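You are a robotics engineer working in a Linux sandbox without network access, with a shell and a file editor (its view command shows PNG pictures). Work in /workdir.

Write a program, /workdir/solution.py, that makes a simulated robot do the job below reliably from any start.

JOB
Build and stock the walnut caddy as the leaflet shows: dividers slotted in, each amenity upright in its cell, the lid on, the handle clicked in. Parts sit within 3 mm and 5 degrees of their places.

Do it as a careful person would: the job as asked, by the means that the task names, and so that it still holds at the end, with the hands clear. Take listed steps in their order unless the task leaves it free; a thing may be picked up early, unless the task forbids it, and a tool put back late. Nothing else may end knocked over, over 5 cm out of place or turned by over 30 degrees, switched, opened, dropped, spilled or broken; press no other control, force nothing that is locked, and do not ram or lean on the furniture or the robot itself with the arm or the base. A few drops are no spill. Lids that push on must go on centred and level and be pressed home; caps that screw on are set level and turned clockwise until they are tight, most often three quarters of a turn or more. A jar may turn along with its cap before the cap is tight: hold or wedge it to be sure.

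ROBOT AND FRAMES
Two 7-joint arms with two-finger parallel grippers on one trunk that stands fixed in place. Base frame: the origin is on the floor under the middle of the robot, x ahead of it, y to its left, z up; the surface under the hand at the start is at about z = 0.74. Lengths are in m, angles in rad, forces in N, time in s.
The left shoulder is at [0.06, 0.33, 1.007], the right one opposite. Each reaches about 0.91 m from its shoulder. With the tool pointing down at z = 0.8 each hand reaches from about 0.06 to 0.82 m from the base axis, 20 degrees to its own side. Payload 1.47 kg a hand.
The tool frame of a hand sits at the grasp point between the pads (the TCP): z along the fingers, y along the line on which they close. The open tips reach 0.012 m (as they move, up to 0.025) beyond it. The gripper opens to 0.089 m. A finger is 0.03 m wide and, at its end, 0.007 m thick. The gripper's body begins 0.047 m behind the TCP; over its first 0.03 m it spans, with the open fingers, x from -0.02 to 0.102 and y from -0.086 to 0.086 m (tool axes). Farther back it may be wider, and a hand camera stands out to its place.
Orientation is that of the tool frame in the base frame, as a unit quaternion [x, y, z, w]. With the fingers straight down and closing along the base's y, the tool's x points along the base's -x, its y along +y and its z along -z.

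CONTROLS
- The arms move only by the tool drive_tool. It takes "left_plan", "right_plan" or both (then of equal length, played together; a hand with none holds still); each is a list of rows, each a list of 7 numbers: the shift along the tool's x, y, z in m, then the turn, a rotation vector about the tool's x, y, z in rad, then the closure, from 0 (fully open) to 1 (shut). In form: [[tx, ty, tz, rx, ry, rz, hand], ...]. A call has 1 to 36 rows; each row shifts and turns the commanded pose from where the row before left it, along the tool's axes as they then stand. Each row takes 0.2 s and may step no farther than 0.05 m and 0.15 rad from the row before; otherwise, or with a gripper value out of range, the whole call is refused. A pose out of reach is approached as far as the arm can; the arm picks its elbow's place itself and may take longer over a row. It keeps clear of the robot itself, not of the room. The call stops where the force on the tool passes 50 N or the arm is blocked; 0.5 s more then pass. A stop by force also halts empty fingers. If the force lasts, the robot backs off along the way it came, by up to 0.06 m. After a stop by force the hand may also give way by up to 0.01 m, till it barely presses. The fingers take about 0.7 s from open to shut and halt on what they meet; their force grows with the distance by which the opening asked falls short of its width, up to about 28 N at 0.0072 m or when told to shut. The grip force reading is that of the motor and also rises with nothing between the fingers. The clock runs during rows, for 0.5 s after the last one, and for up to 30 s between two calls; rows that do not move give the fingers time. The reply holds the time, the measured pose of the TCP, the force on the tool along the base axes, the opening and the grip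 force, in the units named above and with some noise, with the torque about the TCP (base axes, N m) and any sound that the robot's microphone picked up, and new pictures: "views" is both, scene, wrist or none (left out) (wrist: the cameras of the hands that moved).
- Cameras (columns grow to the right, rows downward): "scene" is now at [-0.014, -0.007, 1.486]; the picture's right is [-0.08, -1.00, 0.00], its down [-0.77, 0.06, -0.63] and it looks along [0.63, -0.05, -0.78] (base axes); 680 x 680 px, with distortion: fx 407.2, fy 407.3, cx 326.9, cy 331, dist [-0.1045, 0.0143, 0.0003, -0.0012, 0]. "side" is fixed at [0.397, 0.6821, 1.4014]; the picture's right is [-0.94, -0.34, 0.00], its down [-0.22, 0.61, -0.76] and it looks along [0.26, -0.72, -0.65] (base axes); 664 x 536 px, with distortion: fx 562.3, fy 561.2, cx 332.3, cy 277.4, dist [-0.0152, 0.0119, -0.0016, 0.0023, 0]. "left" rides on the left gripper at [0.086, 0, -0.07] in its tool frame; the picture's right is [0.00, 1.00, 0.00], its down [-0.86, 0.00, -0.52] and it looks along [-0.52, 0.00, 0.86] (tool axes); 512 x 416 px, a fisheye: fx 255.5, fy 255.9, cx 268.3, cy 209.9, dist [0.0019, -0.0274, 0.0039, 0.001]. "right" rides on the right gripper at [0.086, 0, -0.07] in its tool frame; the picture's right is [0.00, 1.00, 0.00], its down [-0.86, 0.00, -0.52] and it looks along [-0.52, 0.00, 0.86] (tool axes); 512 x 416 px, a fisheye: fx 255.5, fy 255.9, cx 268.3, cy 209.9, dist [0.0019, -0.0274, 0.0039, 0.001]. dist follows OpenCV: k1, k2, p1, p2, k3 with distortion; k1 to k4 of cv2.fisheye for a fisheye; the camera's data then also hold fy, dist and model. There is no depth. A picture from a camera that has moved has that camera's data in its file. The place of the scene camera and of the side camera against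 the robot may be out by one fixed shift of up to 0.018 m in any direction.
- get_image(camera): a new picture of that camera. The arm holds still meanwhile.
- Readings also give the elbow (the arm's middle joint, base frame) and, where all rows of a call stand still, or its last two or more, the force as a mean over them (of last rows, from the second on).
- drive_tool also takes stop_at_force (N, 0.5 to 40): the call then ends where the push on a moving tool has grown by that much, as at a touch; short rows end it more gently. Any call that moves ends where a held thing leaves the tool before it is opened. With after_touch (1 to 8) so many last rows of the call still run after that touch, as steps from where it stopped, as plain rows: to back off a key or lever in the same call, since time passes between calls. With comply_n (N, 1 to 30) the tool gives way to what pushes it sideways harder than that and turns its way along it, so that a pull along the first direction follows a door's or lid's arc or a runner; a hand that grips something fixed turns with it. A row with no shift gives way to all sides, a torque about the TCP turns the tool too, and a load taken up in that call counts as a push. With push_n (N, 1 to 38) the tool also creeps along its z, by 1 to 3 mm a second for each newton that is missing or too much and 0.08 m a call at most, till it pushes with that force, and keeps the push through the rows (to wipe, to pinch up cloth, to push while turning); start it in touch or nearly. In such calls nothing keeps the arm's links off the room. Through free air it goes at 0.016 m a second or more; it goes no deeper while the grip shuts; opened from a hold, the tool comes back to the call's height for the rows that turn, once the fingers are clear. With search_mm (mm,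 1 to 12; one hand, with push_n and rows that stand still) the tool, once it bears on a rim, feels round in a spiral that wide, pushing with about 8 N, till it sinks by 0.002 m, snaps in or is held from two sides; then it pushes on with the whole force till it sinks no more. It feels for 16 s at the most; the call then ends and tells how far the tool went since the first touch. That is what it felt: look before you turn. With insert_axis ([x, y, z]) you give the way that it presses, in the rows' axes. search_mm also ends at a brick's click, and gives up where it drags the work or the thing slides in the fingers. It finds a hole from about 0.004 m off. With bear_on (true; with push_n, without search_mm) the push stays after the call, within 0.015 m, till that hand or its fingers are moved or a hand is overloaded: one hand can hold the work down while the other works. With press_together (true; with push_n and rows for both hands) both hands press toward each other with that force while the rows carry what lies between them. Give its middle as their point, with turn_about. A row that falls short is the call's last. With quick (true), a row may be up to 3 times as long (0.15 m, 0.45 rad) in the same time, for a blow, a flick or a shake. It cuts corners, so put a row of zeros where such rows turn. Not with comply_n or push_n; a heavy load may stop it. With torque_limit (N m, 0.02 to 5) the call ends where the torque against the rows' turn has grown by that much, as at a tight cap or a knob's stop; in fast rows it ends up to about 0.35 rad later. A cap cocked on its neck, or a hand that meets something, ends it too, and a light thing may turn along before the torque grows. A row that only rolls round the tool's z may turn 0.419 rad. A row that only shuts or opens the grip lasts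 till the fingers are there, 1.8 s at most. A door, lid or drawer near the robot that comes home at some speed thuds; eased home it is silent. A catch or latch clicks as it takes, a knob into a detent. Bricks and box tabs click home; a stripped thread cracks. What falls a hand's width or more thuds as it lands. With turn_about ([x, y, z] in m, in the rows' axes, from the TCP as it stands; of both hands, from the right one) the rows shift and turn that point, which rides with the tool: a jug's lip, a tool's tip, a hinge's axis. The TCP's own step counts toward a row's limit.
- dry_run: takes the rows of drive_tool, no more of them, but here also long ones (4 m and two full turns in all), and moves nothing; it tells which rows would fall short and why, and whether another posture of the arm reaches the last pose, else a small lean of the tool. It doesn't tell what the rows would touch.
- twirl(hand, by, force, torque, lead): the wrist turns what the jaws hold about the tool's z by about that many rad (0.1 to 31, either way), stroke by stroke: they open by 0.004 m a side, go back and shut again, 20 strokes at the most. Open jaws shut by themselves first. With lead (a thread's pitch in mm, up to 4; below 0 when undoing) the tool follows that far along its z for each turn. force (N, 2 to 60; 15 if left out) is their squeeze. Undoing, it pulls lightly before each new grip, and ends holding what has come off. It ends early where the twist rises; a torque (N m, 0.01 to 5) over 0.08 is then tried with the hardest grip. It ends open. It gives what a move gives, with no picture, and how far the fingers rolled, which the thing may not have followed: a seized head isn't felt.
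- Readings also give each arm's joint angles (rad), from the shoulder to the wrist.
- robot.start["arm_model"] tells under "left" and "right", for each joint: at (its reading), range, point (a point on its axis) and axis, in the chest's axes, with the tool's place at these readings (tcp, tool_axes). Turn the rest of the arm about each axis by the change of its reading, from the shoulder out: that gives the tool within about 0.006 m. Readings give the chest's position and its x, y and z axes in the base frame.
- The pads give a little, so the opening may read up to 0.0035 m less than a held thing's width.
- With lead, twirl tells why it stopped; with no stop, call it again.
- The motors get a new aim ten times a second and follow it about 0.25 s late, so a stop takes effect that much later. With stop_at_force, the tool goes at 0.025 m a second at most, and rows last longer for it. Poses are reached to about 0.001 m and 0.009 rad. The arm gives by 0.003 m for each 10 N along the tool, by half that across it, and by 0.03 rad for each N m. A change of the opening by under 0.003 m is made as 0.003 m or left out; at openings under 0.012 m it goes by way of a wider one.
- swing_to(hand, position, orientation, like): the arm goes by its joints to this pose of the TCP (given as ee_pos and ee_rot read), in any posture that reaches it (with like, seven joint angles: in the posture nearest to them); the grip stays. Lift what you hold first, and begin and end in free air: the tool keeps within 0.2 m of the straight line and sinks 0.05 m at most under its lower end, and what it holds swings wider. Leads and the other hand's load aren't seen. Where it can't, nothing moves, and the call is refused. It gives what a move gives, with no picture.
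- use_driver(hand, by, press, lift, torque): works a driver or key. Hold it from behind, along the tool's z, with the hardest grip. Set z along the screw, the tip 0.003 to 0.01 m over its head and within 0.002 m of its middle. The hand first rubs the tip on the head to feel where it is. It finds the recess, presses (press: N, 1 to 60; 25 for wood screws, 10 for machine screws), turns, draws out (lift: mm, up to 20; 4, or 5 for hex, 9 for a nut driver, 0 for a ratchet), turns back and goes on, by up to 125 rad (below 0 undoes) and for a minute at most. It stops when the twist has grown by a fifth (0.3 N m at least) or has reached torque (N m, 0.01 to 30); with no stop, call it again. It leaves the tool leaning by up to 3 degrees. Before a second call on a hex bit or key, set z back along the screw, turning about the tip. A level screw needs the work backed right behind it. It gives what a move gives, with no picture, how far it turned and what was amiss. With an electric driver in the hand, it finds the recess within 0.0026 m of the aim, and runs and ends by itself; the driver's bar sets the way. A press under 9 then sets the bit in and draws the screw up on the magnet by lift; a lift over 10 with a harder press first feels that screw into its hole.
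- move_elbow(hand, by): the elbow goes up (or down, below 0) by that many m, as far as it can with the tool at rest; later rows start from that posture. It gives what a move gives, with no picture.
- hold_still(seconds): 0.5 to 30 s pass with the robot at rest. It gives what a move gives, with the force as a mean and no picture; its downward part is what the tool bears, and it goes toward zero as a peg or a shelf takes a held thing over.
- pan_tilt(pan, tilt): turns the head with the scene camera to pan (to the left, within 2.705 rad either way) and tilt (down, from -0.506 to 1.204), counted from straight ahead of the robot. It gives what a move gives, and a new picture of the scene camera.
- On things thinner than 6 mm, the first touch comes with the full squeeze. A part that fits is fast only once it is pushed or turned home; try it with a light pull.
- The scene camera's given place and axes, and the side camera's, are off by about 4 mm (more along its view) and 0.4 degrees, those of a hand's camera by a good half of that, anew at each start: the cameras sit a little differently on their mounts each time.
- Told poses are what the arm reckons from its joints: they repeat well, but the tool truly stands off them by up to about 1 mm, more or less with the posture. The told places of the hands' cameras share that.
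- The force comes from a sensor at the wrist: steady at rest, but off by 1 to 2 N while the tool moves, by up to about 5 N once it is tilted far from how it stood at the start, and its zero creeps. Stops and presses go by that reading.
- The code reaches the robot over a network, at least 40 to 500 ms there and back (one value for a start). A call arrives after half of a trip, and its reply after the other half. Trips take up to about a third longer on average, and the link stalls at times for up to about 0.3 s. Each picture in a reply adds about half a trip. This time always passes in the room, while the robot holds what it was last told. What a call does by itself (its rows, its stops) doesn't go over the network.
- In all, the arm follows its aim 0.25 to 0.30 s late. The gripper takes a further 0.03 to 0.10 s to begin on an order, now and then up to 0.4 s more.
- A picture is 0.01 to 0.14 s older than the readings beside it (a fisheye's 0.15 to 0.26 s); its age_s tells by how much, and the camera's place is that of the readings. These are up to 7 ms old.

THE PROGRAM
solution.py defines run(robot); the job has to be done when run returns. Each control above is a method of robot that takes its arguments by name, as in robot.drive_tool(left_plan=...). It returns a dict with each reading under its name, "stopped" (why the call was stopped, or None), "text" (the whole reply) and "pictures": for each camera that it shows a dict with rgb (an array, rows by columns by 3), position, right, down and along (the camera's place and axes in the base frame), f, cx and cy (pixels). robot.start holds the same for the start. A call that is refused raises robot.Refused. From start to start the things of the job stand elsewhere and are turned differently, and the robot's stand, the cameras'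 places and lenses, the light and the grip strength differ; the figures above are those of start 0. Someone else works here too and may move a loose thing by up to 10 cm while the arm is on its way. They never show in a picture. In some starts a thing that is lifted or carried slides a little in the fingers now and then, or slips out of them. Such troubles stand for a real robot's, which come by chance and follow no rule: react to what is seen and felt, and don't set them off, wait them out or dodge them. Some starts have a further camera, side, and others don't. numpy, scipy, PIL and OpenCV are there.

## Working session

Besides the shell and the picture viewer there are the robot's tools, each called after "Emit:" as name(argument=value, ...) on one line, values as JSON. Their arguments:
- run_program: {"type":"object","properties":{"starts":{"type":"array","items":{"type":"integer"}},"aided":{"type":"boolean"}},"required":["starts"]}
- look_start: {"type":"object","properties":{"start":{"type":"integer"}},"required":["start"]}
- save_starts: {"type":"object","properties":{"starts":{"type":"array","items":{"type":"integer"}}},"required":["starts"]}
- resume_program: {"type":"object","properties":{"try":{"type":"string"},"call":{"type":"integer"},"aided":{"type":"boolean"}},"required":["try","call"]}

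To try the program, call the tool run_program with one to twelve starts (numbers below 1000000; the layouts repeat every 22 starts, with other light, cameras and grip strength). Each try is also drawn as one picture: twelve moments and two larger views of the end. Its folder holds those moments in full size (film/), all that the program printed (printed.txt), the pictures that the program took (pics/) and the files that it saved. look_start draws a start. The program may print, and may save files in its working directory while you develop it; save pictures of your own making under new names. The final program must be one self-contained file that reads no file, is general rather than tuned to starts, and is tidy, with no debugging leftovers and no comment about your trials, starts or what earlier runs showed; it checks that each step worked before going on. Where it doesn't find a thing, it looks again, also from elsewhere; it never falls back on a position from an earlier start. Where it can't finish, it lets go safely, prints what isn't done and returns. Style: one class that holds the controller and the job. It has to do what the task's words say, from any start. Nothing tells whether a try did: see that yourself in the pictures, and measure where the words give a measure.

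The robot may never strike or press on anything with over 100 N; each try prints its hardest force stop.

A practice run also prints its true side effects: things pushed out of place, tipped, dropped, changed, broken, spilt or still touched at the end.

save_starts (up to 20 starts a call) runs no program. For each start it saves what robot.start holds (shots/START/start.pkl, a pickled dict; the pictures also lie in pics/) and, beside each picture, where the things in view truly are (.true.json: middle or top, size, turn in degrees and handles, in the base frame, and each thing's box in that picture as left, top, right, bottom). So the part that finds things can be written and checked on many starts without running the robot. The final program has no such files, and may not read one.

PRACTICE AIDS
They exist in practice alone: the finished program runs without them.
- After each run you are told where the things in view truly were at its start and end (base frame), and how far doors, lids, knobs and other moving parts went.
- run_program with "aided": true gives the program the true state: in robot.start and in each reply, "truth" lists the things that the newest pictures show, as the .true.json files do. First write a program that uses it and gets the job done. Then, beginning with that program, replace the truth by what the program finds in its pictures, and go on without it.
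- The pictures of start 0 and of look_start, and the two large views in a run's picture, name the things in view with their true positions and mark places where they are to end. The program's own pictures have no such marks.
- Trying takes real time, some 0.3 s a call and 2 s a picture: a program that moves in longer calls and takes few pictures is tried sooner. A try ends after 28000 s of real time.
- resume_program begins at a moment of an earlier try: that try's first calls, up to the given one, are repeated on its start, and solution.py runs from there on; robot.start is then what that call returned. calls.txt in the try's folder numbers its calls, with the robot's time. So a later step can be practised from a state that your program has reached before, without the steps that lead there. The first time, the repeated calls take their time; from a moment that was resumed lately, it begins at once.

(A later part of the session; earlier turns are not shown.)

```bash
cd /workdir && cat src/00_head.py src/03_const.py src/10_math.py src/20_shapes.py; head -c 1500 src/05_colours.py
```

```text
"""Builds and stocks the walnut amenity caddy with two arms and their hand cameras."""

import heapq
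from functools import lru_cache
from itertools import product
from types import SimpleNamespace as Record

import cv2
import numpy as np
from scipy import ndimage
from scipy.spatial.transform import Rotation

MM = 0.001
DEG = np.pi / 180
HANDS = ("left", "right")
OPEN = 0.0888
SNUG = 0.007
TABLE_HEIGHT = 0.74
PERCH_HEIGHT = 1.03
MAT = 0.012
FLOOR = 0.010
RIM = 0.040
PITCH = 0.052
LID_SEAT = 0.037
HANDLE_SEAT = 0.0135
CARTON_SQUEEZE = 0.0035

# The leaflet's plan: rows from the back to the front, each from the left to the right.
ROWS = (
    (("mouth rinse", "blue"), ("hair balm", "yellow"), ("bath foam", "pink"), ("hand cream", "white")),
    (("sewing kit", "red"), ("shoe sponge", "black"), ("cotton buds", "green"), ("shaving foam", "orange")),
    (("face scrub", "teal"), ("body butter", "purple"), ("foot soak", "grey"), ("cream jar", "cream")),
)
PALE = ("black", "cream", "grey", "white")

# Least merit of a pose found by a search, and of one that is only checked.
FOUND = 0.8
CONFIRMED = 0.5

# ---------------------------------------------------------------- poses

X, Y, Z = np.eye(3)


def unit(v):
    return v / (np.linalg.norm(v, axis=-1, keepdims=True) + 1e-12)


def turn(vector):
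    return cv2.Rodrigues(np.asarray(vector, float))[0]


def turn_between(start, end):
    """Rotation vector, in base axes, from one pose's orientation to another's."""
    return Rotation.from_matrix(end[:3, :3] @ start[:3, :3].T).as_rotvec()


def pose(position=(0, 0, 0), rotation=np.eye(3)):
    matrix = np.eye(4)
    matrix[:3, :3], matrix[:3, 3] = rotation, position
    return matrix


def invert(frame):
    return np.linalg.inv(frame)


def apply(frame, points):
    return np.asarray(points, float) @ frame[:3, :3].T + frame[:3, 3]


def shifted(frame, offset):
    return pose(frame[:3, 3] + offset, frame[:3, :3])


def at_height(frame, height):
    return shifted(frame, Z * (height - frame[2, 3]))


def turned(frame, vector, pivot):
    rotation = turn(vector)
    return pose(pivot + rotation @ (frame[:3, 3] - pivot), rotation @ frame[:3, :3])


def heading(vector):
    return np.arctan2(vector[1], vector[0])


def tool(position, yaw=0.0, lean=0.0):
    """Tool pointing down, its camera behind it, then leant ahead and yawed."""
    return pose(position, turn(Z * yaw) @ turn(-Y * lean) @ np.diag([-1.0, 1.0, -1.0]))


def aimed(point, yaw, lean, distance):
    """A tool pose whose camera sees a point from this far, below the fingers in the picture."""
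    frame = tool(point, yaw, lean)
    return shifted(frame, -frame[:3, :3] @ (np.array([0.086, 0, -0.07]) + distance * np.array([-0.39, 0, 0.92])))


def between(start, end, step, angle):
    """Poses on the straight way from start (left out) to end."""
    offset, vector = end[:3, 3] - start[:3, 3], turn_between(start, end)
    count = int(max(np.linalg.norm(offset) / step, np.linalg.norm(vector) / angle)) + 1
    return [pose(start[:3, 3] + offset * k / count, turn(vector * k / count) @ start[:3, :3])
            for k in range(1, count + 1)]


def along(poses, step, angle):
    return [p for a, b in zip(poses, poses[1:]) for p in between(a, b, step, angle)]


def lattice(*axes):
    return np.stack(np.meshgrid(*axes, indexing="ij"), -1).reshape(-1, len(axes))


def spread(half, step):
    count = int(round(half / step))
    return np.arange(-count, count + 1) * step


# ---------------------------------------------------------------- arm kinematics

def make_arm(model, chest):
    axes = unit(np.array(model["axis"], float))
    skew = np.cross(np.eye(3)[None], axes[:, None])
    tcp = pose(model["tcp"], Rotation.from_matrix(np.array(model["tool_axes"]).T).as_matrix())
    low, high = np.array(model["range"]).T
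    return Record(zero=np.array(model["at"]), points=np.array(model["point"]), axes=axes,
                  skew=skew, tcp=tcp, chest=chest, low=low, high=high)


def forward(arm, joints):
    """Tool poses, joint places and joint axes for a batch of postures."""
    frame = np.tile(arm.chest, (len(joints), 1, 1))
    link = np.tile(np.eye(4), (len(joints), 1, 1))
    points, axes = [], []
    for angle, point, axis, skew in zip((joints - arm.zero).T, arm.points, arm.axes, arm.skew):
        points.append(frame[:, :3, :3] @ point + frame[:, :3, 3])
        axes.append(frame[:, :3, :3] @ axis)
        angle = angle[:, None, None]
        link[:, :3, :3] = np.eye(3) + np.sin(angle) * skew + (1 - np.cos(angle)) * (skew @ skew)
        link[:, :3, 3] = point - link[:, :3, :3] @ point
        frame = frame @ link
    return frame @ arm.tcp, np.stack(points, 1), np.stack(axes, 1)


def inverse(arm, joints, goal, rounds, locked=()):
    """Least joint motion toward a tool pose. Gives the postures and what they miss by."""
    for k in range(rounds + 1):
        frame, points, axes = forward(arm, joints)
        twist = Rotation.from_matrix(goal[:3, :3] @ frame[:, :3, :3].transpose(0, 2, 1))
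        error = np.hstack([goal[:3, 3] - frame[:, :3, 3], 0.3 * twist.as_rotvec()])
        miss = np.linalg.norm(error, axis=1)
        if k == rounds or miss.max() < 3e-4:
            return joints, miss
        rates = np.concatenate([np.cross(axes, frame[:, None, :3, 3] - points), 0.3 * axes], 2)
        rates[:, list(locked)] = 0
        normal = rates.transpose(0, 2, 1) @ rates + 1e-4 * np.eye(6)
        step = (rates @ np.linalg.solve(normal, error[..., None]))[..., 0]
        joints = joints + step / np.maximum(1, np.abs(step).max(1, keepdims=True) / 0.4)


def shoulder(arm):
    return apply(arm.chest, arm.points[0])


def side_of(arm):
    return np.sign(shoulder(arm)[1])


def overreach(arm, goal):
    """By how much the wrist would have to be farther out than the straight arm allows."""
    offset = goal[:3, 3] - 0.247 * goal[:3, 2] - shoulder(arm)
    axial = offset @ goal[:3, 2]
    return np.hypot(axial, np.sqrt(max(0.0, offset @ offset - axial ** 2)) - 0.076) - 0.646


def perch(arm, goal):
    """A pose like this one, high up and drawn back, where the arm is free to swing."""
    offset = (goal[:3, 3] - shoulder(arm)) * [1, 1, 0]
    span = np.clip(np.linalg.norm(offset), 0.38, 0.54)
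    return at_height(pose(shoulder(arm) + unit(offset) * span, goal[:3, :3]), PERCH_HEIGHT)


def azimuth(arm, point):
    return heading(point - shoulder(arm))


def winding(arm, goal):
    """How far the wrist is rolled from the end of its range at a tool pose, from 0 to a full turn."""
    yaw = heading(goal[:3, 1]) - np.pi / 2
    return side_of(arm) * (yaw - azimuth(arm, goal[:3, 3] - 0.247 * goal[:3, 2])) % (2 * np.pi)


def postures(arm, goal):
    """Postures with the elbow up that reach a tool pose."""
    swivel = -side_of(arm) * azimuth(arm, goal[:3, 3] - 0.247 * goal[:3, 2])
    seeds = np.array([[swivel - 0.8 * twist, 0.3, twist, 1.7, -0.3 * twist, bend, roll]
                      for twist in (-0.6, -0.2, 0.2, 0.6, 1.0) for bend in (1.0, -0.3) for roll in (-2, 0, 2)])
    joints, miss = inverse(arm, seeds, goal, 20, locked=[2])
    joints = (joints[miss < MM] + np.pi) % (2 * np.pi) - np.pi
    return joints[np.unique(np.round(joints / 0.2), axis=0, return_index=True)[1]]


def link_room(arm, joints):
    """How far elbow and hand keep from the table, the walls and the robot, in units of 0.2 m."""
    frame, points, _ = forward(arm, joints)
    elbow, wrist = points[:, 3], points[:, 5]
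    hand = np.stack([wrist, points[:, 6], frame[:, :3, 3]], 1)
    return 5 * np.min([wrist[:, 2] - TABLE_HEIGHT - 0.13, wrist[:, 0] - 0.08, elbow[:, 2] - 1.0,
                       0.56 - np.abs(elbow[:, 1]), side_of(arm) * elbow[:, 1] - 0.05,
                       np.linalg.norm((hand - shoulder(arm))[..., :2], axis=2).min(1) - 0.21], 0)


def ease(arm, joints, path):
    """How far each posture keeps from all limits while it follows a path; below 0, it can't."""
    low = np.maximum(arm.low + 0.12, [-1.7, -0.9, -1.4, 0.55, -2.6, -1.2, -4])
    high = np.minimum(arm.high - 0.12, [2.2, 1.7, 1.7, 2.85, 2.6, 2.5, 4])
    spare = np.full(len(joints), 0.6)
    for goal in along(path, 0.05, 0.2):
        before = joints
        joints, miss = inverse(arm, joints, goal, 4)
        spare = np.min([spare, (joints - low).min(1), (high - joints).min(1), 500 * (1.5 * MM - miss),
                        1.0 - np.abs(joints - before).max(1), link_room(arm, joints)], 0)
        if spare.max() < 0:
            break
    return spare


def overhead(arm, x, y, height=PERCH_HEIGHT):
    """A tool pose that points down here, facing ahead as nearly as the wrist's roll allows."""
    side = side_of(arm)
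    return tool((x, y, height), side * max(0.0, side * azimuth(arm, np.array([x, y, 0])) + 0.45))


def hover(arm, goal):
    """A pose over this one from which the camera has a good view, as far as the arm reaches."""
    poses = [shifted(goal, Z * height) for height in (0.06, 0.05, 0.04, 0.03)]
    return next((p for p in poses if overreach(arm, p) < -0.01), poses[-1])


def make_end(arm, hold, frame, cost):
    """One end of a transfer with what it costs the arm, or None where the arm can't be there."""
    goal = frame @ hold.tool
    slant = np.arccos(np.clip(-goal[2, 2], -1, 1))
    if slant > 58 * DEG or abs(goal[2, 1] - hold.tool[2, 1]) > 0.3:
        return None
    spare, wound = -overreach(arm, shifted(goal, Z * 0.03)), winding(arm, goal)
    if spare < 5 * MM or abs(wound - np.pi) > np.pi - 0.3:
        return None
    cost += (0.8 * slant + 0.8 * slant ** 2 + 3 * abs(goal[2, 1] - hold.tool[2, 1]) + 0.03 * wound
             + max(0.0, 1 - spare / 0.03) + max(0.0, abs(wound - np.pi) - 2.5))
    return Record(frame=frame, tool=goal, cost=cost, winding=wound, room=None)


# ---------------------------------------------------------------- solids (made in mm, kept in m)

def box(centre, half, colour="table"):
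    return Record(frame=pose(np.array(centre) * MM), half=np.array(half) * MM,
                  round=False, colour=colour)


def rod(start, end, radius, colour="table"):
    start, end = np.array(start) * MM, np.array(end) * MM
    axis = unit(end - start)
    side = unit(np.cross(Y if abs(axis[1]) < 0.9 else X, axis))
    frame = pose((start + end) / 2, np.column_stack([side, np.cross(axis, side), axis]))
    half = np.array([radius * MM, radius * MM, np.linalg.norm(end - start) / 2])
    return Record(frame=frame, half=half, round=True, colour=colour)


def drum(radius, low, high, colour):
    return rod((0, 0, low), (0, 0, high), radius, colour)


def placed(solids, frame):
    return [Record(**{**vars(solid), "frame": frame @ solid.frame}) for solid in solids]


def line(start, end, step=3.0):
    """Points along a straight edge, each followed by the edge's direction."""
    start, end = np.array(start, float), np.array(end, float)
    count = max(6, int(np.linalg.norm(end - start) / step))
    points = start + (np.arange(count)[:, None] + 0.5) / count * (end - start)
    return np.hstack([points * MM, np.tile(unit(end - start), (count, 1))])


def ring(radius, height, centre=(0, 0)):
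    angle = np.linspace(0, 2 * np.pi, int(2.5 * radius) + 8, endpoint=False)
    out = np.column_stack([np.cos(angle), np.sin(angle), 0 * angle])
    return np.hstack([(out * radius + [*centre, height]) * MM, np.cross(Z, out)])


def rectangle(a, b, height, step=3.0):
    corners = [(a, b, height), (-a, b, height), (-a, -b, height), (a, -b, height)]
    return np.vstack([line(corners[k - 1], corners[k], step) for k in range(4)])


def block_edges(a, b, height):
    uprights = [line((x, y, 0), (x, y, height)) for x in (-a, a) for y in (-b, b)]
    return [rectangle(a, b, 0), rectangle(a, b, height), *uprights]


def surface(solid, step):
    """Points spread over a solid's surface."""
    counts = np.ceil(2 * solid.half / step).astype(int) + 1
    cube = lattice(*(np.linspace(-1, 1, n) for n in counts))
    cube = cube[np.abs(cube).max(1) > 0.999]
    if solid.round:
        cube[:, :2] = unit(cube[:, :2]) * np.abs(cube[:, :2]).max(1, keepdims=True)
    return apply(solid.frame, cube * solid.half)


def make_hold(width, height, lean=0, depth=0, shift=0, roll=0, cost=0.0):
    """The tool in a shape's frame, closing along its y, with the tips this deep past a point."""
    point = np.array([shift, 0, height]) * MM
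    frame = turned(tool(point, 0, lean * DEG), X * roll * DEG, point)
    frame = shifted(frame, frame[:3, 2] * (depth * MM - fingertip(width * MM)))
    return Record(width=width * MM, tool=frame, cost=cost)


def top_holds(width, height):
    return [make_hold(width, height, lean) for lean in (0, 10, -10, 20, -20, 30, -30)]


def side_holds(width, high, middle):
    """Holds for a lying thing: from its top's side to stand it up, from elsewhere to move it."""
    holds = []
    for lean, side in product((35, 45, 55, 70, 90, 110, 120, 130), (-1, 1)):
        slant = abs(90 - lean) * DEG
        depth = min(11, (13.5 - 15 * np.sin(slant)) / np.cos(slant))
        holds.append(make_hold(width, high if lean < 90 else middle, side * lean, depth, cost=0.5))
    return holds


def make_shape(kind, solids, edges, holds=(), symmetry=24):
    cloud = np.vstack([surface(solid, 5 * MM) for solid in solids])
    low, high = cloud.min(0), cloud.max(0)
    return Record(kind=kind, solids=solids, edges=np.vstack(edges), cloud=cloud, holds=holds,
                  symmetry=symmetry, height=high[2], half=(high - low) / 2, middle=(high + low) / 2)


def bottle_shape(colour):
    solids = [drum(17, 0, 11, colour), drum(17, 11, 47, "label"), drum(17, 47, 63, colour),
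              drum(14, 63, 70, colour), drum(10.7, 70, 92, colour)]
    edges = [ring(16, 0), ring(17, 11), ring(17, 47), ring(10.3, 92)]
    return make_shape("bottle", solids, edges, top_holds(21.4, 77) + side_holds(34, 46, 33))


def carton_shape(colour):
    return make_shape("carton", [box((0, 0, 33), (18, 18, 33), colour)], block_edges(18, 18, 66),
                      top_holds(36, 55) + side_holds(36, 42, 33), 4)


def pot_shape(colour):
    solids = [drum(17.7, 0, 34, colour), drum(19, 34, 46, colour)]
    return make_shape("pot", solids, [ring(17.2, 0), ring(18.7, 46)],
                      top_holds(38, 37) + side_holds(38, 27, 32))


def jar_shape(colour):
    return make_shape("jar", [drum(19, 0, 44, colour)], [ring(18.7, 0), ring(18.8, 44), ring(16, 44)],
                      top_holds(38, 35) + side_holds(38, 24, 22))


def lid_shape():
    solids = [drum(15, 0, 5, "wood"), drum(18.5, 5, 12, "wood"), drum(6.8, 12, 27, "wood")]
    holds = [make_hold(15, 14 + 15 * np.sin(abs(lean) * DEG), lean) for lean in (0, 10, -10, 20, -20)]
    return make_shape("lid", solids, [ring(18.3, 5), ring(18.3, 12), ring(6.6, 27)], holds)


def divider_shape(length):
    solids = [box((0, 0, 15), (length / 2, 2, 15), "wood")]
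    holds = [make_hold(4, 13, lean, shift=shift, cost=abs(shift) / 30)
             for lean in (0, 15, -15, 28, -28, 38, -38) for shift in (0, 26, -26)]
    return make_shape("divider", solids, block_edges(length / 2, 2, 30), holds, 2)


def handle_shape():
    solids = []
    for side in (-1, 1):
        bends = [(side * (98.5 + 20 * np.cos(a)), 0, 116 + 20 * np.sin(a))
                 for a in np.linspace(0, np.pi / 2, 4)]
        points = [(side * 118.5, 0, 0), *bends, (side * 50, 0, 136)]
        solids += [rod(a, b, 3.5, "brass") for a, b in zip(points, points[1:])]
    solids.append(rod((-50, 0, 136), (50, 0, 136), 9, "walnut"))
    ends = [line((x, -3, 145), (x, 3, 145)) for x in (-50, 50)]
    holds = [make_hold(18, 136, lean, 16, roll=roll)
             for lean in (0, 15, -15) for roll in (0, 12, -12, 22, -22, 32, -32)]
    return make_shape("handle", solids, ends, holds, 2)


def tray_shape():
    solids = [box((0, 0, 5), (85, 111, 5), "walnut")]
    edges = [rectangle(85, 111, 40), rectangle(76, 102, 40)]
    for side in (-1, 1):
        solids += [box((side * 80.5, 0, 25), (4.5, 111, 15), "walnut"),
                   box((0, side * 106.5, 25), (76, 4.5, 15), "walnut"),
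                   rod((0, side * 118.5, 4), (0, side * 118.5, 40), 7.5, "brass")]
    return make_shape("tray", solids, edges)


def alike(shape, frame):
    """The poses that a shape's symmetry makes the same as this one."""
    if shape.symmetry > 4:
        level = heading(frame[2, :3]) if abs(frame[2, 2]) < 0.99 else 0
        frame = frame @ pose(rotation=turn(Z * level))
    return [frame @ pose(rotation=turn(Z * 2 * np.pi * k / shape.symmetry)) for k in range(shape.symmetry)]


def misfit(shape, frame, goal):
    """How far a shape's middle is from where it would be at a goal, and by what angle it is off."""
    offset = np.linalg.norm(apply(frame, shape.middle) - apply(goal, shape.middle))
    if shape.symmetry > 4:
        return offset, np.arccos(np.clip(frame[:3, 2] @ goal[:3, 2], -1, 1))
    return offset, min(np.linalg.norm(turn_between(frame, twin)) for twin in alike(shape, goal))


def grounded(shape, rotation):
    """The pose of a shape turned like this that rests on a level top, its middle over the origin."""
    return pose(-(rotation @ shape.middle) * [1, 1, 0] - Z * (shape.cloud @ rotation[2]).min(), rotation)


def lying_poses(shape, headings):
    return [grounded(shape, turn(Z * a * DEG) @ turn(Y * np.pi / 2)) for a in headings]


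def resting_poses(shape, yaw):
    """The ways in which a shape can rest that look different."""
    if shape.kind in ("divider", "lid", "handle"):
        return [pose(rotation=turn(Z * yaw))]
    standing = np.arange(0, 90, 18) if shape.kind == "carton" else [0]
    lying = np.arange(0, 360 if shape.kind == "bottle" else 180, 22.5)
    return [pose(rotation=turn(Z * a * DEG)) for a in standing] + lying_poses(shape, lying)


def fingertip(gap):
    """How far the fingertips reach beyond the TCP at this opening."""
    return np.sqrt(0.055 ** 2 - (gap / 2 - 0.009) ** 2) - 0.030


@lru_cache(maxsize=None)
def gripper(gap_mm):
    """The gripper's solids in the tool frame, and points on them with the room each one needs."""
    tip, inner = fingertip(gap_mm * MM) / MM, gap_mm / 2
    parts = [(box((0, 0, -53), (25, 52, 8)), 4), (box((0, 0, -106), (37, 52, 45)), 6),
             (box((68, 0, -77), (38, 18, 15)), 6), (box((-42, 0, -94), (13, 15, 19)), 6),
             (rod((0, 0, -290), (0, 0, -150), 46), 10)]
    for side in (-1, 1):
        for top, bottom, thick, room in ((10, 0, 7, 0), (40, 10, 12.5, 0), (50, 40, 24, 2),
                                         (60, 50, 36, 3), (80, 60, 47, 4)):
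            centre = (0, side * (inner + thick / 2), tip - (top + bottom) / 2)
            parts.append((box(centre, (15, thick / 2, (top - bottom) / 2)), room))
    clouds = [surface(solid, (4 + 1.5 * room) * MM) for solid, room in parts]
    rooms = [np.full(len(cloud), room * MM) for cloud, (_, room) in zip(clouds, parts)]
    return Record(solids=[solid for solid, _ in parts], cloud=np.vstack(clouds),
                  room=np.concatenate(rooms))


def distance(points, solid):
    local = np.abs((points - solid.frame[:3, 3]) @ solid.frame[:3, :3])
    if solid.round:
        local[:, 0], local[:, 1] = np.hypot(local[:, 0], local[:, 1]), 0
    over = local - solid.half
    return np.linalg.norm(np.maximum(over, 0), axis=1) + np.minimum(over.max(1), 0)


def clearance(points, solids, room=0.0, enough=0.03):
    """Least distance from points to solids; more than enough is not told apart."""
    room = np.broadcast_to(room, len(points))
    low, high = points.min(0), points.max(0)
    least = enough
    for solid in solids:
        reach = np.abs(solid.frame[:3, :3]) @ solid.half + max(least, 0) + 0.01
        centre = solid.frame[:3, 3]
        if (centre + reach > low).all() and (centre - reach < high).all():
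            near = np.flatnonzero(points[:, 2] < centre[2] + reach[2])
            near = near[(np.abs(points[near] - centre) < reach).all(1)]
            if len(near):
                least = min(least, (distance(points[near], solid) - room[near]).min())
    return least


def cast(eye, rays, solids, grow=0.0):
    """Distance along each ray to the first solid that it meets, and that solid's index."""
    depth, which = np.full(len(rays), np.inf), np.full(len(rays), -1)
    for index, solid in enumerate(solids):
        half, offset = solid.half + grow, solid.frame[:3, 3] - eye
        spare = offset @ offset - half @ half
        near = np.flatnonzero(rays @ offset > (np.sqrt(spare) if spare > 0 else -9))
        if not len(near):
            continue
        origin, way = -offset @ solid.frame[:3, :3], rays[near] @ solid.frame[:3, :3] + 1e-9
        middle, span = -origin / way, half / np.abs(way)
        if solid.round:
            flat = way[:, 0] ** 2 + way[:, 1] ** 2
            closest = -(way[:, :2] @ origin[:2]) / flat
            chord = closest ** 2 - (origin[:2] @ origin[:2] - half[0] ** 2) / flat
            middle[:, :2] = closest[:, None]
            span[:, :2] = (np.sign(chord) * np.sqrt(np.abs(chord)))[:, None]
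        enter, leave = (middle - span).max(1), (middle + span).min(1)
        hit = (enter < leave) & (enter > 0) & (enter < depth[near])
        depth[near[hit]], which[near[hit]] = enter[hit], index
    return depth, which


def workbench():
    """Table, mat, walls and leaflet, about the place where the tray stands at first."""
    leaflet = box((307, -28, 120), (4, 212, 153), "paper")
    leaflet.frame = turned(leaflet.frame, Y * 27 * DEG, leaflet.frame[:3, 3])
    tops = [box((12, 0, -62), (400, 900, 50)), box((52, -22, -6), (162, 339, 6))]
    return tops, [leaflet, box((350, -28, 0), (85, 208, 40), "paper"), box((462, 0, 400), (50, 900, 600)),
                  box((0, -800, 400), (900, 50, 600))]


def holder(shape):
    """What a divider or the handle stands in at first."""
    reach, half = (118.5, (11, 4, 17.5)) if shape.kind == "handle" else (shape.half[0] / MM - 22, (6, 4, 4.5))
    return [box((x, y, half[2]), half, "wood") for x in (-reach, reach) for y in (-6.5, 6.5)]

# How the colours show, as clusters of tones relative to the table: share, means, spreads, correlations.
COLOURS = {
    "table": ((0.79, 0, 0, -1, 1.1, 1.0, 11, 0.35, 0.34, 0.37),
              (0.15, -1, -1, -23, 1.1, 1.1, 13, 0.18, -0.01, 0.19),
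              (0.04, 0, -1, -47, 1.2, 1.2, 21, 0.04, 0.14, 0.34),
              (0.03, 7, -8, -25, 4.0, 4.8, 17, -0.88, -0.21, 0.33)),
    "paper": ((0.60, 11, -8, 22, 0.9, 1.0, 11, -0.31, -0.05, 0.32),
              (0.19, 14, -12, -24, 5.8, 5.5, 16, -0.77, -0.01, 0.05),
              (0.13, 25, -24, -84, 10.2, 11.4, 18, -0.35, -0.10, -0.16),
              (0.07, 1, 0, -5, 1.2, 1.1, 13, -0.36, -0.36, 0.44)),
    "blue": ((0.73, -51, 40, -63, 6.0, 2.3, 27, -0.69, 0.20, 0.02),
             (0.27, -31, 31, -59, 8.9, 5.2, 44, -0.83, 0.39, -0.22)),
    "yellow": ((0.91, 28, -121, -53, 2.4, 19.9, 33, -0.76, -0.64, 0.63),
               (0.09, 15, -46, -93, 5.1, 20.5, 30, -0.85, -0.33, 0.50)),
    "pink": ((0.82, 57, 14, -23, 4.9, 2.0, 25, 0.67, -0.25, 0.01),
             (0.18, 62, 8, -71, 3.3, 5.1, 20, -0.27, -0.22, 0.61)),
    "white": ((0.72, 9, -7, 12, 1.1, 1.5, 24, -0.24, -0.00, 0.54),
              (0.22, 10, -8, -23, 3.0, 2.5, 13, -0.62, -0.10, 0.17),
              (0.06, 4, -4, -72, 2.6, 1.5, 17, -0.40, 0.11, 0.26)),
    "red": ((0.77, 83, -2, -70, 24.8, 2.1, 30, -0.17, -0.26, 0.05),
            (0.23, 78, -13, -50, 23.6, 5.3, 40, 0.78, -0.56, -0.45)),
    "black": ((0.72, 3, -3, -114, 4.9, 2.7, 28, -0.45, 0.34, -0.01),
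       
```

```bash
cd /workdir && cat src/30_vision.py
```

```text
# ---------------------------------------------------------------- pictures

COARSE = 3
TONE_GRID = (np.sinh(np.linspace(-3, 3, 71)) / 9, np.sinh(np.linspace(-3.4, 2.6, 71)) / 9,
             np.linspace(-2.2, 0.8, 21))


@lru_cache(maxsize=None)
def pixel_rays(lens, height, width):
    """Rays of every third pixel in the camera's axes, and which of them the lens shows."""
    fx, fy, cx, cy, *bend = lens
    pixels = lattice(np.arange(1.0, height + 1, COARSE), np.arange(1.0, width + 1, COARSE))
    flat = (pixels[:, ::-1] - [cx, cy]) / [fx, fy]
    angles = np.linspace(0, 1.4, 200)
    radius = np.linalg.norm(flat, axis=1)
    angle = np.interp(radius, angles * np.polyval([*bend[::-1], 1], angles ** 2), angles)
    rays = np.column_stack([unit(flat) * np.sin(angle)[:, None], np.cos(angle)])
    shown = (radius < 1.03) & (pixels > 4).all(1) & (pixels < [height - 5, width - 5]).all(1)
    return rays, shown, (-(-height // COARSE), -(-width // COARSE))


def make_view(hand, picture, tool_pose, gap):
    axes = np.column_stack([picture["right"], picture["down"], picture["along"]])
    told = pose(picture["position"], Rotation.from_matrix(axes).as_matrix())
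    lens = (picture["f"], picture["fy"], picture["cx"], picture["cy"], *picture["dist"])
    image = cv2.GaussianBlur(np.asarray(picture["rgb"], np.float32), (0, 0), 0.6)
    return Record(hand=hand, image=image, lens=lens, told=told, frame=told, tool=tool_pose, gap=gap)


def project(view, points):
    fx, fy, cx, cy, *bend = view.lens
    local = (points - view.frame[:3, 3]) @ view.frame[:3, :3]
    radius = np.hypot(local[..., 0], local[..., 1]) + 1e-9
    angle = np.arctan2(radius, local[..., 2]).clip(max=1.6)
    scale = angle * np.polyval([*bend[::-1], 1], angle ** 2) / radius
    return local[..., :2] * scale[..., None] * [fx, fy] + [cx, cy]


def lookup(image, pixels, scale=1):
    cells = (pixels + 0.5) / scale
    return image[cells[..., 1].clip(0, image.shape[0] - 1).astype(int),
                 cells[..., 0].clip(0, image.shape[1] - 1).astype(int)]


def sample(image, pixels):
    pixels = pixels.astype(np.float32)
    return cv2.remap(image, pixels[..., 0], pixels[..., 1], cv2.INTER_LINEAR,
                     borderMode=cv2.BORDER_REPLICATE)


def colour_numbers(solids):
    return np.array([list(COLOURS).index(solid.colour) for solid in solids] + [0])


def screen(view, solids):
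    """Notes in the view how far its rays run till they meet the gripper or these solids, and what colour."""
    rays, shown, shape = pixel_rays(view.lens, *view.image.shape[:2])
    eye, rays = view.frame[:3, 3], rays @ view.frame[:3, :3].T
    parts = gripper(round(view.gap / MM)).solids
    own = cast(eye, rays, placed(parts[:1] + parts[5:], view.tool), 1.2 * MM)[0]
    depth, which = cast(eye, rays, solids)
    depth = np.where(shown, np.minimum(own, depth + 4 * MM), 0)
    view.depth = ndimage.minimum_filter(depth.reshape(shape), 3)
    view.behind = colour_numbers(solids)[which].reshape(shape)


def unblocked(view, points, pixels):
    return np.linalg.norm(points - view.frame[:3, 3], axis=-1) < lookup(view.depth, pixels, COARSE)


def tones(image):
    """Red and blue against green, and brightness, all as logarithms."""
    logs = np.log(image + 4)
    return np.stack([logs[..., 0] - logs[..., 1], logs[..., 2] - logs[..., 1], logs.mean(-1)], -1)


def table_tone(views, height):
    """The table's colour in this camera: the commonest tint where the table should show."""
    points = lattice(np.arange(0.22, 0.8, 0.01), spread(0.6, 0.01), [height])
    found = []
    for view in views:
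        screen(view, [])
        pixels = project(view, points)
        found.append(lookup(cv2.blur(view.image, (5, 5)), pixels)[unblocked(view, points, pixels)])
    found = np.vstack(found)
    tints = tones(found)[:, :2]
    alike = np.linalg.norm(tints[::len(tints) // 200 + 1, None] - tints, axis=2) < 0.025
    return np.median(found[alike[alike.sum(1).argmax()]], axis=0)


def balanced(view, table):
    image = cv2.GaussianBlur(view.image, (0, 0), 0.7) * np.float32(120 / table)
    return tones(image) - np.float32([0, 0, np.log(124)])


@lru_cache(maxsize=None)
def palette():
    """How often each colour shows as each cell of a grid of tones; the last row stands for anything else."""
    cells = 100 * lattice(*TONE_GRID)
    density = np.zeros((len(COLOURS), len(cells)))
    for row, clusters in zip(density, COLOURS.values()):
        for share, *middle, a, b, c, ab, ac, bc in clusters:
            scatter = np.array([[1, ab, ac], [ab, 1, bc], [ac, bc, 1]]) * np.outer([a, b, c], [a, b, c])
            scatter += np.diag([1.0, 1.0, 100.0])
            square = ((cells - middle) @ np.linalg.inv(scatter) * (cells - middle)).sum(1)
            row += share * (1 + square / 5) ** -4 / np.sqrt(np.linalg.det(scatter))
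    return np.float32(np.vstack([density, 0.15 * density.sum(0) + 1e-7]))


def likeness(view, colours, pixels):
    """How likely pixels are to show these colours rather than what is known to be there, or another."""
    cells = lookup(view.cells, pixels)
    own = palette()[colours, cells]
    return own / (0.85 * own + 2 * palette()[lookup(view.behind, pixels, COARSE), cells] + palette()[-1, cells])


def classify(view, table):
    tone = balanced(view, table)
    view.cells = np.ravel_multi_index(
        [np.searchsorted((axis[1:] + axis[:-1]) / 2, tone[..., k]) for k, axis in enumerate(TONE_GRID)],
        [len(axis) for axis in TONE_GRID])


# ---------------------------------------------------------------- finding shapes by colour

def silhouette(shape, frame, eye, count):
    """Points on the side of a shape that faces an eye and points just beside it, with their solids."""
    local = apply(invert(frame), eye)
    ahead = unit(shape.middle - local)
    across = unit(np.cross(ahead, X if abs(ahead[0]) < 0.8 else Y))
    basis = np.array([across, np.cross(ahead, across)])
    rays = shape.cloud - local
    span = np.linalg.norm(shape.middle - local)
    flat = rays @ basis.T * (span / np.maximum(rays @ ahead, 0.3 * span))[:, None]
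    low, high = flat.min(0) - 8 * MM, flat.max(0) + 8 * MM
    step = max(1.5 * MM, (high - low).max() / 90)
    grid = [np.arange(a, b, step) for a, b in zip(low, high)]
    rays = unit(lattice(*grid) @ basis + span * ahead)
    depth, which = cast(local, rays, shape.solids)
    empty = (which < 0).reshape(len(grid[0]), -1)
    apart, nearest = ndimage.distance_transform_edt(empty, return_indices=True)
    nearest, apart = np.ravel_multi_index(nearest, empty.shape).ravel(), apart.ravel() * step
    points = apply(frame, local + rays * depth[nearest, None].clip(max=9))
    groups = []
    for group in (apart == 0, (apart > 1.4 * MM) & (apart < 4.6 * MM + step)):
        group = np.random.default_rng(0).permutation(np.flatnonzero(group))[:count]
        groups.append((points[group], which[nearest[group]]))
    return groups


def agreement(views, thing, frame, offsets, count=120):
    """How well the colours in the views agree with a thing at this pose plus each offset."""
    colours = colour_numbers(thing.shape.solids)
    total, weight = np.zeros(len(offsets)), np.full(len(offsets), 0.25)
    centres = apply(frame, thing.shape.middle) + offsets
    for view in views:
        if (lookup(view.depth, project(view, centres), COARSE) == 0).all():
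            continue
        means, shares = [], []
        for points, which in silhouette(thing.shape, frame, view.frame[:3, 3], count):
            points = points + offsets[:, None]
            pixels = project(view, points)
            seen = unblocked(view, points, pixels)
            means.append((likeness(view, colours[which], pixels) * seen).sum(1) / (seen.sum(1) + 2))
            shares.append(seen.sum(1) / max(1, len(which)))
        total += shares[0] * (means[0] - 0.8 * means[1])
        weight += shares[0]
    return total / weight


def likely_spots(views, thing, centre, reach=(0.33, 0.6), count=5):
    """Where a level slice round a centre has the thing's colours: (x, y, yaw), the likeliest first."""
    step, half = 3 * MM, thing.shape.half
    xs, ys = centre[0] + spread(reach[0], step), centre[1] + spread(reach[1], step)
    points = lattice(xs, ys, centre[2:])
    colours = dict.fromkeys(colour_numbers(thing.shape.solids)[:-1])
    total, weight = 0, 0.5
    for view in views:
        pixels = project(view, points)
        seen = unblocked(view, points, pixels)
        value = sum(share * likeness(view, colour, pixels) for share, colour in zip((1, 0.6), colours))
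        total, weight = total + seen * value, weight + seen
    layer = np.float32(total / weight).reshape(len(xs), len(ys))
    yaws = [0.0] if half.max() < 0.05 else spread(np.pi / 2, 3 * DEG)[1:]
    axis = spread(np.hypot(half[0], half[1]) + 0.015, step)
    scores = []
    for yaw in yaws:
        over = np.abs(lattice(axis, axis) @ turn(Z * yaw)[:2, :2]) - half[:2]
        over = over.max(1) if len(yaws) > 1 else np.linalg.norm(over + half[:2], axis=1) - half[0]
        inside, beside = over < 0, (over > 4 * MM) & (over < 0.014)
        kernel = inside / inside.sum() - 0.8 * beside / beside.sum()
        scores.append(cv2.filter2D(layer, -1, np.float32(kernel).reshape(len(axis), -1)))
    best = np.max(scores, 0)
    rows, columns = np.nonzero((best == ndimage.maximum_filter(best, 11)) & (best > 0.05))
    order = np.argsort(-best[rows, columns])[:count]
    return [(xs[i], ys[j], yaws[np.argmax([s[i, j] for s in scores])])
            for i, j in zip(rows[order], columns[order])]


def best_views(views, point, count=4):
    """The nearest views in which nothing hides a point."""
    points = point + lattice(*[spread(0.015, 0.015)] * 2, [0.01])
    merits = [unblocked(view, points, project(view, points)).mean() ** 2
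              / np.linalg.norm(point - view.frame[:3, 3]) for view in views]
    return [views[k] for k in np.argsort(merits)[::-1][:count]]


def climb(views, thing, frame, step, angle, shifts=(X, Y), turns=(Z,)):
    """Shifts and turns a thing, along and about these axes, to where the colours agree best."""
    for _ in range(12):
        offsets = lattice(*[spread(2 * step, step)] * len(shifts)) @ shifts
        centre = apply(frame, thing.shape.middle)
        trials = [frame] + [turned(frame, axis * a, centre) for axis in turns for a in (-angle, angle)]
        scores = np.array([agreement(views, thing, trial, offsets, 150) for trial in trials])
        trial, offset = np.unravel_index(scores.argmax(), scores.shape)
        frame = shifted(trials[trial], offsets[offset])
        if scores.max() < scores[0].max() + 0.01:
            step, angle = step / 2, angle / 2
        if step < 0.6 * MM:
            break
    return frame, scores.max()


# ---------------------------------------------------------------- fitting shapes to edges

def outline(shape, frame, eye):
    """The edges and side lines of a shape that an eye sees: points and directions."""
    local = apply(invert(frame), eye)
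    edges = [shape.edges]
    for solid in shape.solids:
        if solid.round and solid.half[2] > 3.6 * MM:
            radius, half = solid.half[0] / MM, solid.half[2] / MM - 1
            seen = apply(invert(solid.frame), local) / MM
            opening = np.arccos(min(1.0, radius / np.hypot(seen[0], seen[1])))
            for angle in heading(seen) + np.array([-opening, opening]):
                x, y = radius * np.cos(angle), radius * np.sin(angle)
                side = line((x, y, -half), (x, y, half))
                edges.append(np.hstack([apply(solid.frame, side[:, :3]), side[:, 3:] @ solid.frame[:3, :3].T]))
    edges = np.vstack(edges)
    rays = edges[:, :3] - local
    edges = edges[cast(local, unit(rays), shape.solids, -1.1 * MM)[0] > np.linalg.norm(rays, axis=1)]
    return apply(frame, edges[:, :3]), edges[:, 3:] @ frame[:3, :3].T


def edge_offsets(view, pixels, normals, reach):
    """Offset along each normal to the likeliest edge within reach, and whether there is one."""
    steps = np.arange(-reach - 1.5, reach + 1.6, 0.5)
    tangents = normals[:, ::-1] * [1, -1]
    track = pixels[:, None] + steps[:, None] * normals[:, None]
    profile = sum(sample(view.image, track + k * tangents[:, None]) for k in (-1.2, 0, 1.2)) / 3
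    slope = np.linalg.norm(profile[:, 2:] - profile[:, :-2], axis=2)
    peak = (slope[:, 1:-1] >= slope[:, :-2]) & (slope[:, 1:-1] > slope[:, 2:]) & (slope[:, 1:-1] > 3)
    merit = peak * np.sqrt(slope[:, 1:-1]) * np.exp(-0.5 * (steps[2:-2] / reach) ** 2)
    best, rows = merit.argmax(1), np.arange(len(pixels))
    before, at, after = (slope[rows, best + k] for k in range(3))
    offsets = steps[best + 2] + 0.25 * (before - after) / np.minimum(before - 2 * at + after, -1e-6)
    return offsets, merit.max(1) > 0


def edge_evidence(view, shape, frame, reach):
    """Outline points, how their pixels move across the edge with them, and how far they should."""
    points, directions = outline(shape, frame, view.frame[:3, 3])
    pixels = project(view, points)
    keep = unblocked(view, points, pixels)
    points, directions, pixels = points[keep], directions[keep], pixels[keep]
    if not len(points):
        return points, points, np.zeros(0), np.zeros(0, bool)
    rates = (project(view, points[:, None] + 1e-5 * np.eye(3)) - pixels[:, None]) / 1e-5
    normals = unit(np.einsum("ni,nij->nj", directions, rates))[:, ::-1] * [1, -1]
    return (points, np.einsum("nij,nj->ni", rates, normals), *edge_offsets(view, pixels, normals, reach))


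def fit_edges(views, shape, frame, slack, axes=np.eye(3), reaches=(4, 3, 2, 1.5), mount=None):
    """Moves a shape onto the edges in the views.

    slack holds how far it may shift along and turn about the axes. With mount, the camera's error
    on its hand is fitted too. Gives the pose, the share of the outline that lies on edges, and
    that error.
    """
    mount_slack = [4 * MM] * 3 + [0.008] * 3 if mount is not None else [1e-7] * 6
    wobble = [0.3 * MM if len(views) > 1 else 1e-7] * (3 * len(views))
    prior = np.diag(np.array([*slack, *mount_slack, *wobble]) ** -2.0)
    state, start, centre = np.zeros(len(prior)), frame, apply(frame, shape.middle)
    if mount is not None:
        state[6:12] = mount
    for reach in reaches:
        rows, wanted, count = [], [], 0
        for k, view in enumerate(views):
            own = slice(12 + 3 * k, 15 + 3 * k)
            points, rates, offsets, found = edge_evidence(view, shape, shifted(frame, state[own]), reach)
            row = np.zeros((len(points), len(state)))
            row[:, :3], row[:, 3:6] = rates @ axes, np.cross(points - centre, rates) @ axes
            row[:, 6:9] = -rates @ view.frame[:3, :3]
            row[:, 9:12] = -np.cross(points - view.frame[:3, 3], rates) @ view.frame[:3, :3]
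            row[:, own] = rates
            rows.append(row[found])
            wanted.append(offsets[found])
            count += len(points)
        rows, wanted, step = np.vstack(rows), np.concatenate(wanted), 0 * state
        for _ in range(8):
            weights = 1 / (1 + ((rows @ step - wanted) / max(0.35, 0.2 * reach)) ** 2)
            step = np.linalg.solve(rows.T @ (rows * weights[:, None]) + prior,
                                   rows.T @ (weights * wanted) - prior @ state)
        state = state + step
        frame = shifted(turned(start, axes @ state[3:6], centre), axes @ state[:3])
        if mount is not None:
            for view in views:
                view.frame = view.told @ pose(state[6:9], turn(state[9:12]))
    support = (np.abs(rows @ step - wanted) < 0.8).sum() / (count + 20)
    return frame, support, state[6:12]


def merit(views, thing, frame, support):
    """How well the pictures bear out a pose: about 1.2 when they do, under 0.6 when they don't."""
    return agreement(views, thing, frame, np.zeros((1, 3)), 400)[0] + 0.6 * support


def is_round_upright(shape, frame):
    return shape.symmetry > 4 and abs(frame[2, 2]) > 0.99


def settle(views, thing, frame):
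    """Fits a thing to the edges that stays at its height and tilt. Gives its pose and merit."""
    lean, rise = 0.003 if abs(frame[2, 2]) > 0.99 else 0.02, MM if len(views) > 1 else 0.05 * MM
    slack = [4 * MM, 4 * MM, rise, lean, lean, 1e-5 if is_round_upright(thing.shape, frame) else 0.1]
    frame, support, _ = fit_edges(views, thing.shape, frame, slack)
    return frame, merit(views, thing, frame, support)


def refine(views, thing, frame):
    """Like settle, for a thing that may be some way off."""
    turns = [] if is_round_upright(thing.shape, frame) else [Z]
    angle = 1.5 * DEG if thing.shape.symmetry == 2 else 8 * DEG
    return settle(views, thing, climb(views, thing, frame, 2 * MM, angle, turns=turns)[0])


def refine_freely(views, thing, frame):
    """Fits a thing that may lean on something. It has to fit clearly better to count as much."""
    angle = 5 * DEG if thing.shape.symmetry == 2 else 14 * DEG
    frame, _ = climb(views, thing, frame, 3 * MM, angle, np.eye(3), np.eye(3))
    frame, support, _ = fit_edges(views, thing.shape, frame, [3 * MM] * 3 + [0.1] * 3)
    return frame, merit(views, thing, frame, support) - 0.08
```

```bash
cd /workdir && cat src/4*.py src/50_class.py
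```

```text
def other_hand(hand):
    return HANDS[hand == "left"]


class CaddyBuilder:
    """The controller of both arms and the job."""

    def __init__(self, robot):
        self.robot = robot
        self.reading = dict(robot.start)
        axes = Rotation.from_matrix(np.array(robot.start["chest axes"]).T).as_matrix()
        chest = pose(robot.start["chest position"], axes)
        self.arms = {hand: make_arm(robot.start["arm_model"][hand], chest) for hand in HANDS}
        self.aim = {hand: self.tool_pose(hand) for hand in HANDS}
        self.asked_gap = dict.fromkeys(HANDS, OPEN)
        self.mount = {hand: np.zeros(6) for hand in HANDS}
        self.table_colour = {}
        self.parked = set()
        self.station = None
        self.tops = [box((570, 0, TABLE_HEIGHT / MM - 50), (400, 900, 50))]
        self.fixtures = []

        self.tray = self.make_thing("tray", tray_shape())
        self.dividers = [self.make_thing("long divider", divider_shape(209), (x * PITCH, 0, FLOOR), 90)
                         for x in (-0.5, 0.5)]
        self.dividers += [self.make_thing("short divider", divider_shape(157), (0, y * PITCH, FLOOR))
                          for y in (-1, 0, 1)]
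        shapes = [bottle_shape] * 4 + [carton_shape] * 4 + [pot_shape] * 3 + [jar_shape]
        self.amenities = []
        for (row, column), shape in zip(product(range(3), range(4)), shapes):
            name, colour = ROWS[row][column]
            cell = ((1 - row) * PITCH, (1.5 - column) * PITCH, FLOOR)
            self.amenities.append(self.make_thing(name, shape(colour), cell))
        self.jar = self.amenities[-1]
        self.lid = self.make_thing("lid", lid_shape())
        self.handle = self.make_thing("handle", handle_shape(), (0, 0, HANDLE_SEAT), 90)
        self.things = [self.tray, *self.dividers, self.handle, *self.amenities, self.lid]

    @staticmethod
    def make_thing(name, shape, position=(0, 0, 0), yaw=0):
        """place: where it belongs on the tray; pose: where it is; guess: where it may be when that is lost."""
        return Record(name=name, shape=shape, place=pose(position, turn(Z * yaw * DEG)), pose=None, guess=None,
                      hand=None, grip=None, width=None, done=False)

    @staticmethod
    def lose(thing):
        thing.guess, thing.pose, thing.hand, thing.done = thing.pose, None, None, False

    def solids(self, hand, without=None):
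        """Everything known that is in this hand's way, but for one thing and what it holds."""
        other = other_hand(hand)
        found = self.tops + self.fixtures
        for thing in self.things:
            if thing is not without and thing.pose is not None and thing.hand != hand:
                found += placed(thing.shape.solids, thing.pose)
        if self.load(other):
            links = forward(self.arms[other], self.joints(other))[1][0] / MM
            found += placed(gripper(round(self.gap(other) / MM)).solids, self.tool_pose(other))
            found += [rod(links[3], links[5], 90), rod(links[5], links[6], 90)]
        return found

    # ------------------------------------------------------------ moving

    def tool_pose(self, hand):
        rotation = Rotation.from_quat(self.reading[hand + "_ee_rot"]).as_matrix()
        return pose(self.reading[hand + "_ee_pos"], rotation)

    def joints(self, hand):
        return np.array([self.reading[hand + "_joint angles"]])

    def gap(self, hand):
        return self.reading[hand + "_finger_gap"]

    def force(self, hand):
        return np.array(self.reading[hand + "_ft_force"])

    def load(self, hand):
        return next((thing for thing in self.things if thing.hand == hand), None)

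    def holds(self, hand, width):
        return abs(self.gap(hand) - width) < 4 * MM and self.gap(hand) > self.asked_gap[hand] + 1.5 * MM

    def play(self, hand, rows, **options):
        """Runs rows of a shift and a turn each. Tells whether they ran to their end."""
        closure = float(np.clip(1 - self.asked_gap[hand] / OPEN, 0, 1))
        rows = [[*map(float, row), closure] for row in rows]
        self.parked.discard(hand)
        load = self.load(hand)
        for first in range(0, len(rows), 36):
            reply = self.robot.drive_tool(**{hand + "_plan": rows[first:first + 36]}, **options)
            self.reading.update(reply)
            if load:
                load.pose = self.tool_pose(hand) @ load.grip
                if "left the tool" in (reply["stopped"] or "") or not self.holds(hand, load.width):
                    self.lose(load)
            if reply["stopped"] or "out of reach" in reply["text"] or (load and not load.hand):
                self.aim[hand] = self.tool_pose(hand)
                return False
        return True

    def drive(self, hand, path, step=0.04, angle=0.13, **options):
        """Takes the tool along straight ways through these poses and lets it come to rest."""
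        poses = [self.aim[hand], *along([self.aim[hand], *path], step, angle)]
        moves = [invert(a) @ b for a, b in zip(poses, poses[1:])]
        rows = [[*move[:3, 3], *Rotation.from_matrix(move[:3, :3]).as_rotvec()] for move in moves]
        self.aim[hand] = path[-1]
        return self.play(hand, rows + [[0] * 6] * 2, **options)

    def feel_to(self, hand, goal, force, step=5 * MM):
        """Moves straight to a pose, ending at a touch. Tells whether it met nothing."""
        return self.drive(hand, [goal], step=step, angle=0.03, stop_at_force=force)

    def set_gap(self, hand, gap):
        if abs(gap - self.asked_gap[hand]) > 0.5 * MM:
            self.asked_gap[hand] = gap
            self.play(hand, [[0] * 6] * 3)

    def swing(self, hand, goal, posture):
        try:
            self.reading.update(self.robot.swing_to(
                hand=hand, position=goal[:3, 3].tolist(), like=posture.tolist(),
                orientation=Rotation.from_matrix(goal[:3, :3]).as_quat().tolist()))
        except self.robot.Refused:
            return False
        self.parked.discard(hand)
        arrived = not self.reading["stopped"] and np.linalg.norm((self.tool_pose(hand) - goal)[:3, 3]) < 3 * MM
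        self.aim[hand] = goal if arrived else self.tool_pose(hand)
        return arrived

    # ------------------------------------------------------------ planning ways

    @staticmethod
    def room(poses, gap, solids, load=None):
        """Least clearance of the gripper, and of points that ride with it, over some poses."""
        parts = gripper(round(gap / MM))
        cloud, room = parts.cloud, parts.room
        if load is not None:
            cloud, room = np.vstack([cloud, load]), np.concatenate([room, np.zeros(len(load))])
        return clearance(np.vstack([apply(p, cloud) for p in poses]), solids, np.tile(room, len(poses)))

    def route(self, start, goal, gap, solids, load=None):
        """The lowest way from one tool pose to another that passes clear of everything."""
        for height in np.arange(min(start[2, 3], goal[2, 3]), PERCH_HEIGHT + 0.05, 0.012):
            ends = [at_height(end, max(height, end[2, 3])) for end in (start, goal)]
            if all(self.room([end], gap, solids, load) > 0.012 for end in ends) and \
                    self.room(along(ends, 0.02, 0.15), gap, solids, load) > 0.012:
                return [start, *ends, goal]
        return None

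    def entry(self, hand, path, gap):
        """A way from a perch to the start of a path, and postures there that can follow both."""
        arm = self.arms[hand]
        if max(overreach(arm, p) for p in path) > 0:
            return None
        top = perch(arm, path[0])
        joints = postures(arm, top)
        if not len(joints) or ease(arm, joints, [top, *path]).max() < 0:
            return None
        way = self.route(top, path[0], gap, self.solids(hand))
        if way is None:
            return None
        spare = ease(arm, joints, way + path[1:])
        order = np.argsort(0.04 * np.abs(joints - self.joints(hand)).sum(1) - spare)
        return Record(way=way, postures=joints[order[spare[order] > 0]]) if spare.max() > 0 else None

    def rise(self, hand):
        """Takes the hand up to a perch."""
        for _ in range(3):
            here = self.aim[hand]
            top = perch(self.arms[hand], here)
            if here[2, 3] > PERCH_HEIGHT - 0.035 and here[0, 3] < 0.63:
                return
            way = self.route(here, top, self.gap(hand), self.solids(hand)) or [at_height(here, PERCH_HEIGHT), top]
            self.drive(hand, way)

    def swing_is_clear(self, hand, posture):
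        arm, joints = self.arms[hand], np.linspace(self.joints(hand)[0], posture, 25)
        links = link_room(arm, joints)
        return (links.min() >= min(0, links[0] - 0.05)
                and self.room(forward(arm, joints)[0], self.gap(hand), self.solids(hand)) > 0.025)

    def enter(self, hand, path, gap):
        """Brings the empty hand to the start of a path, in a posture that can follow all of it."""
        arm = self.arms[hand]
        if not self.load(other_hand(hand)):
            self.park(other_hand(hand))
        way = self.route(self.aim[hand], path[0], max(gap, self.gap(hand)), self.solids(hand))
        if way is None or ease(arm, self.joints(hand), way + path[1:])[0] < 0.15:
            entry = self.entry(hand, path, gap)
            if entry is None:
                return False
            self.rise(hand)
            way = entry.way
            if not any(self.swing_is_clear(hand, p) and self.swing(hand, way[0], p) for p in entry.postures):
                return False
        self.asked_gap[hand] = gap
        return self.drive(hand, way[1:])

    def park(self, hand):
        if hand not in self.parked:
            arm = self.arms[hand]
            goal = overhead(arm, 0.40, 0.42 * side_of(arm))
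            self.rise(hand)
            joints = postures(arm, goal)
            merit = ease(arm, joints, [goal, goal]) - 0.04 * np.abs(joints - self.joints(hand)).sum(1)
            for posture in joints[np.argsort(-merit)]:
                if self.swing_is_clear(hand, posture) and self.swing(hand, goal, posture):
                    break
            self.parked.add(hand)cat: 'src/4*.py': No such file or directory
```

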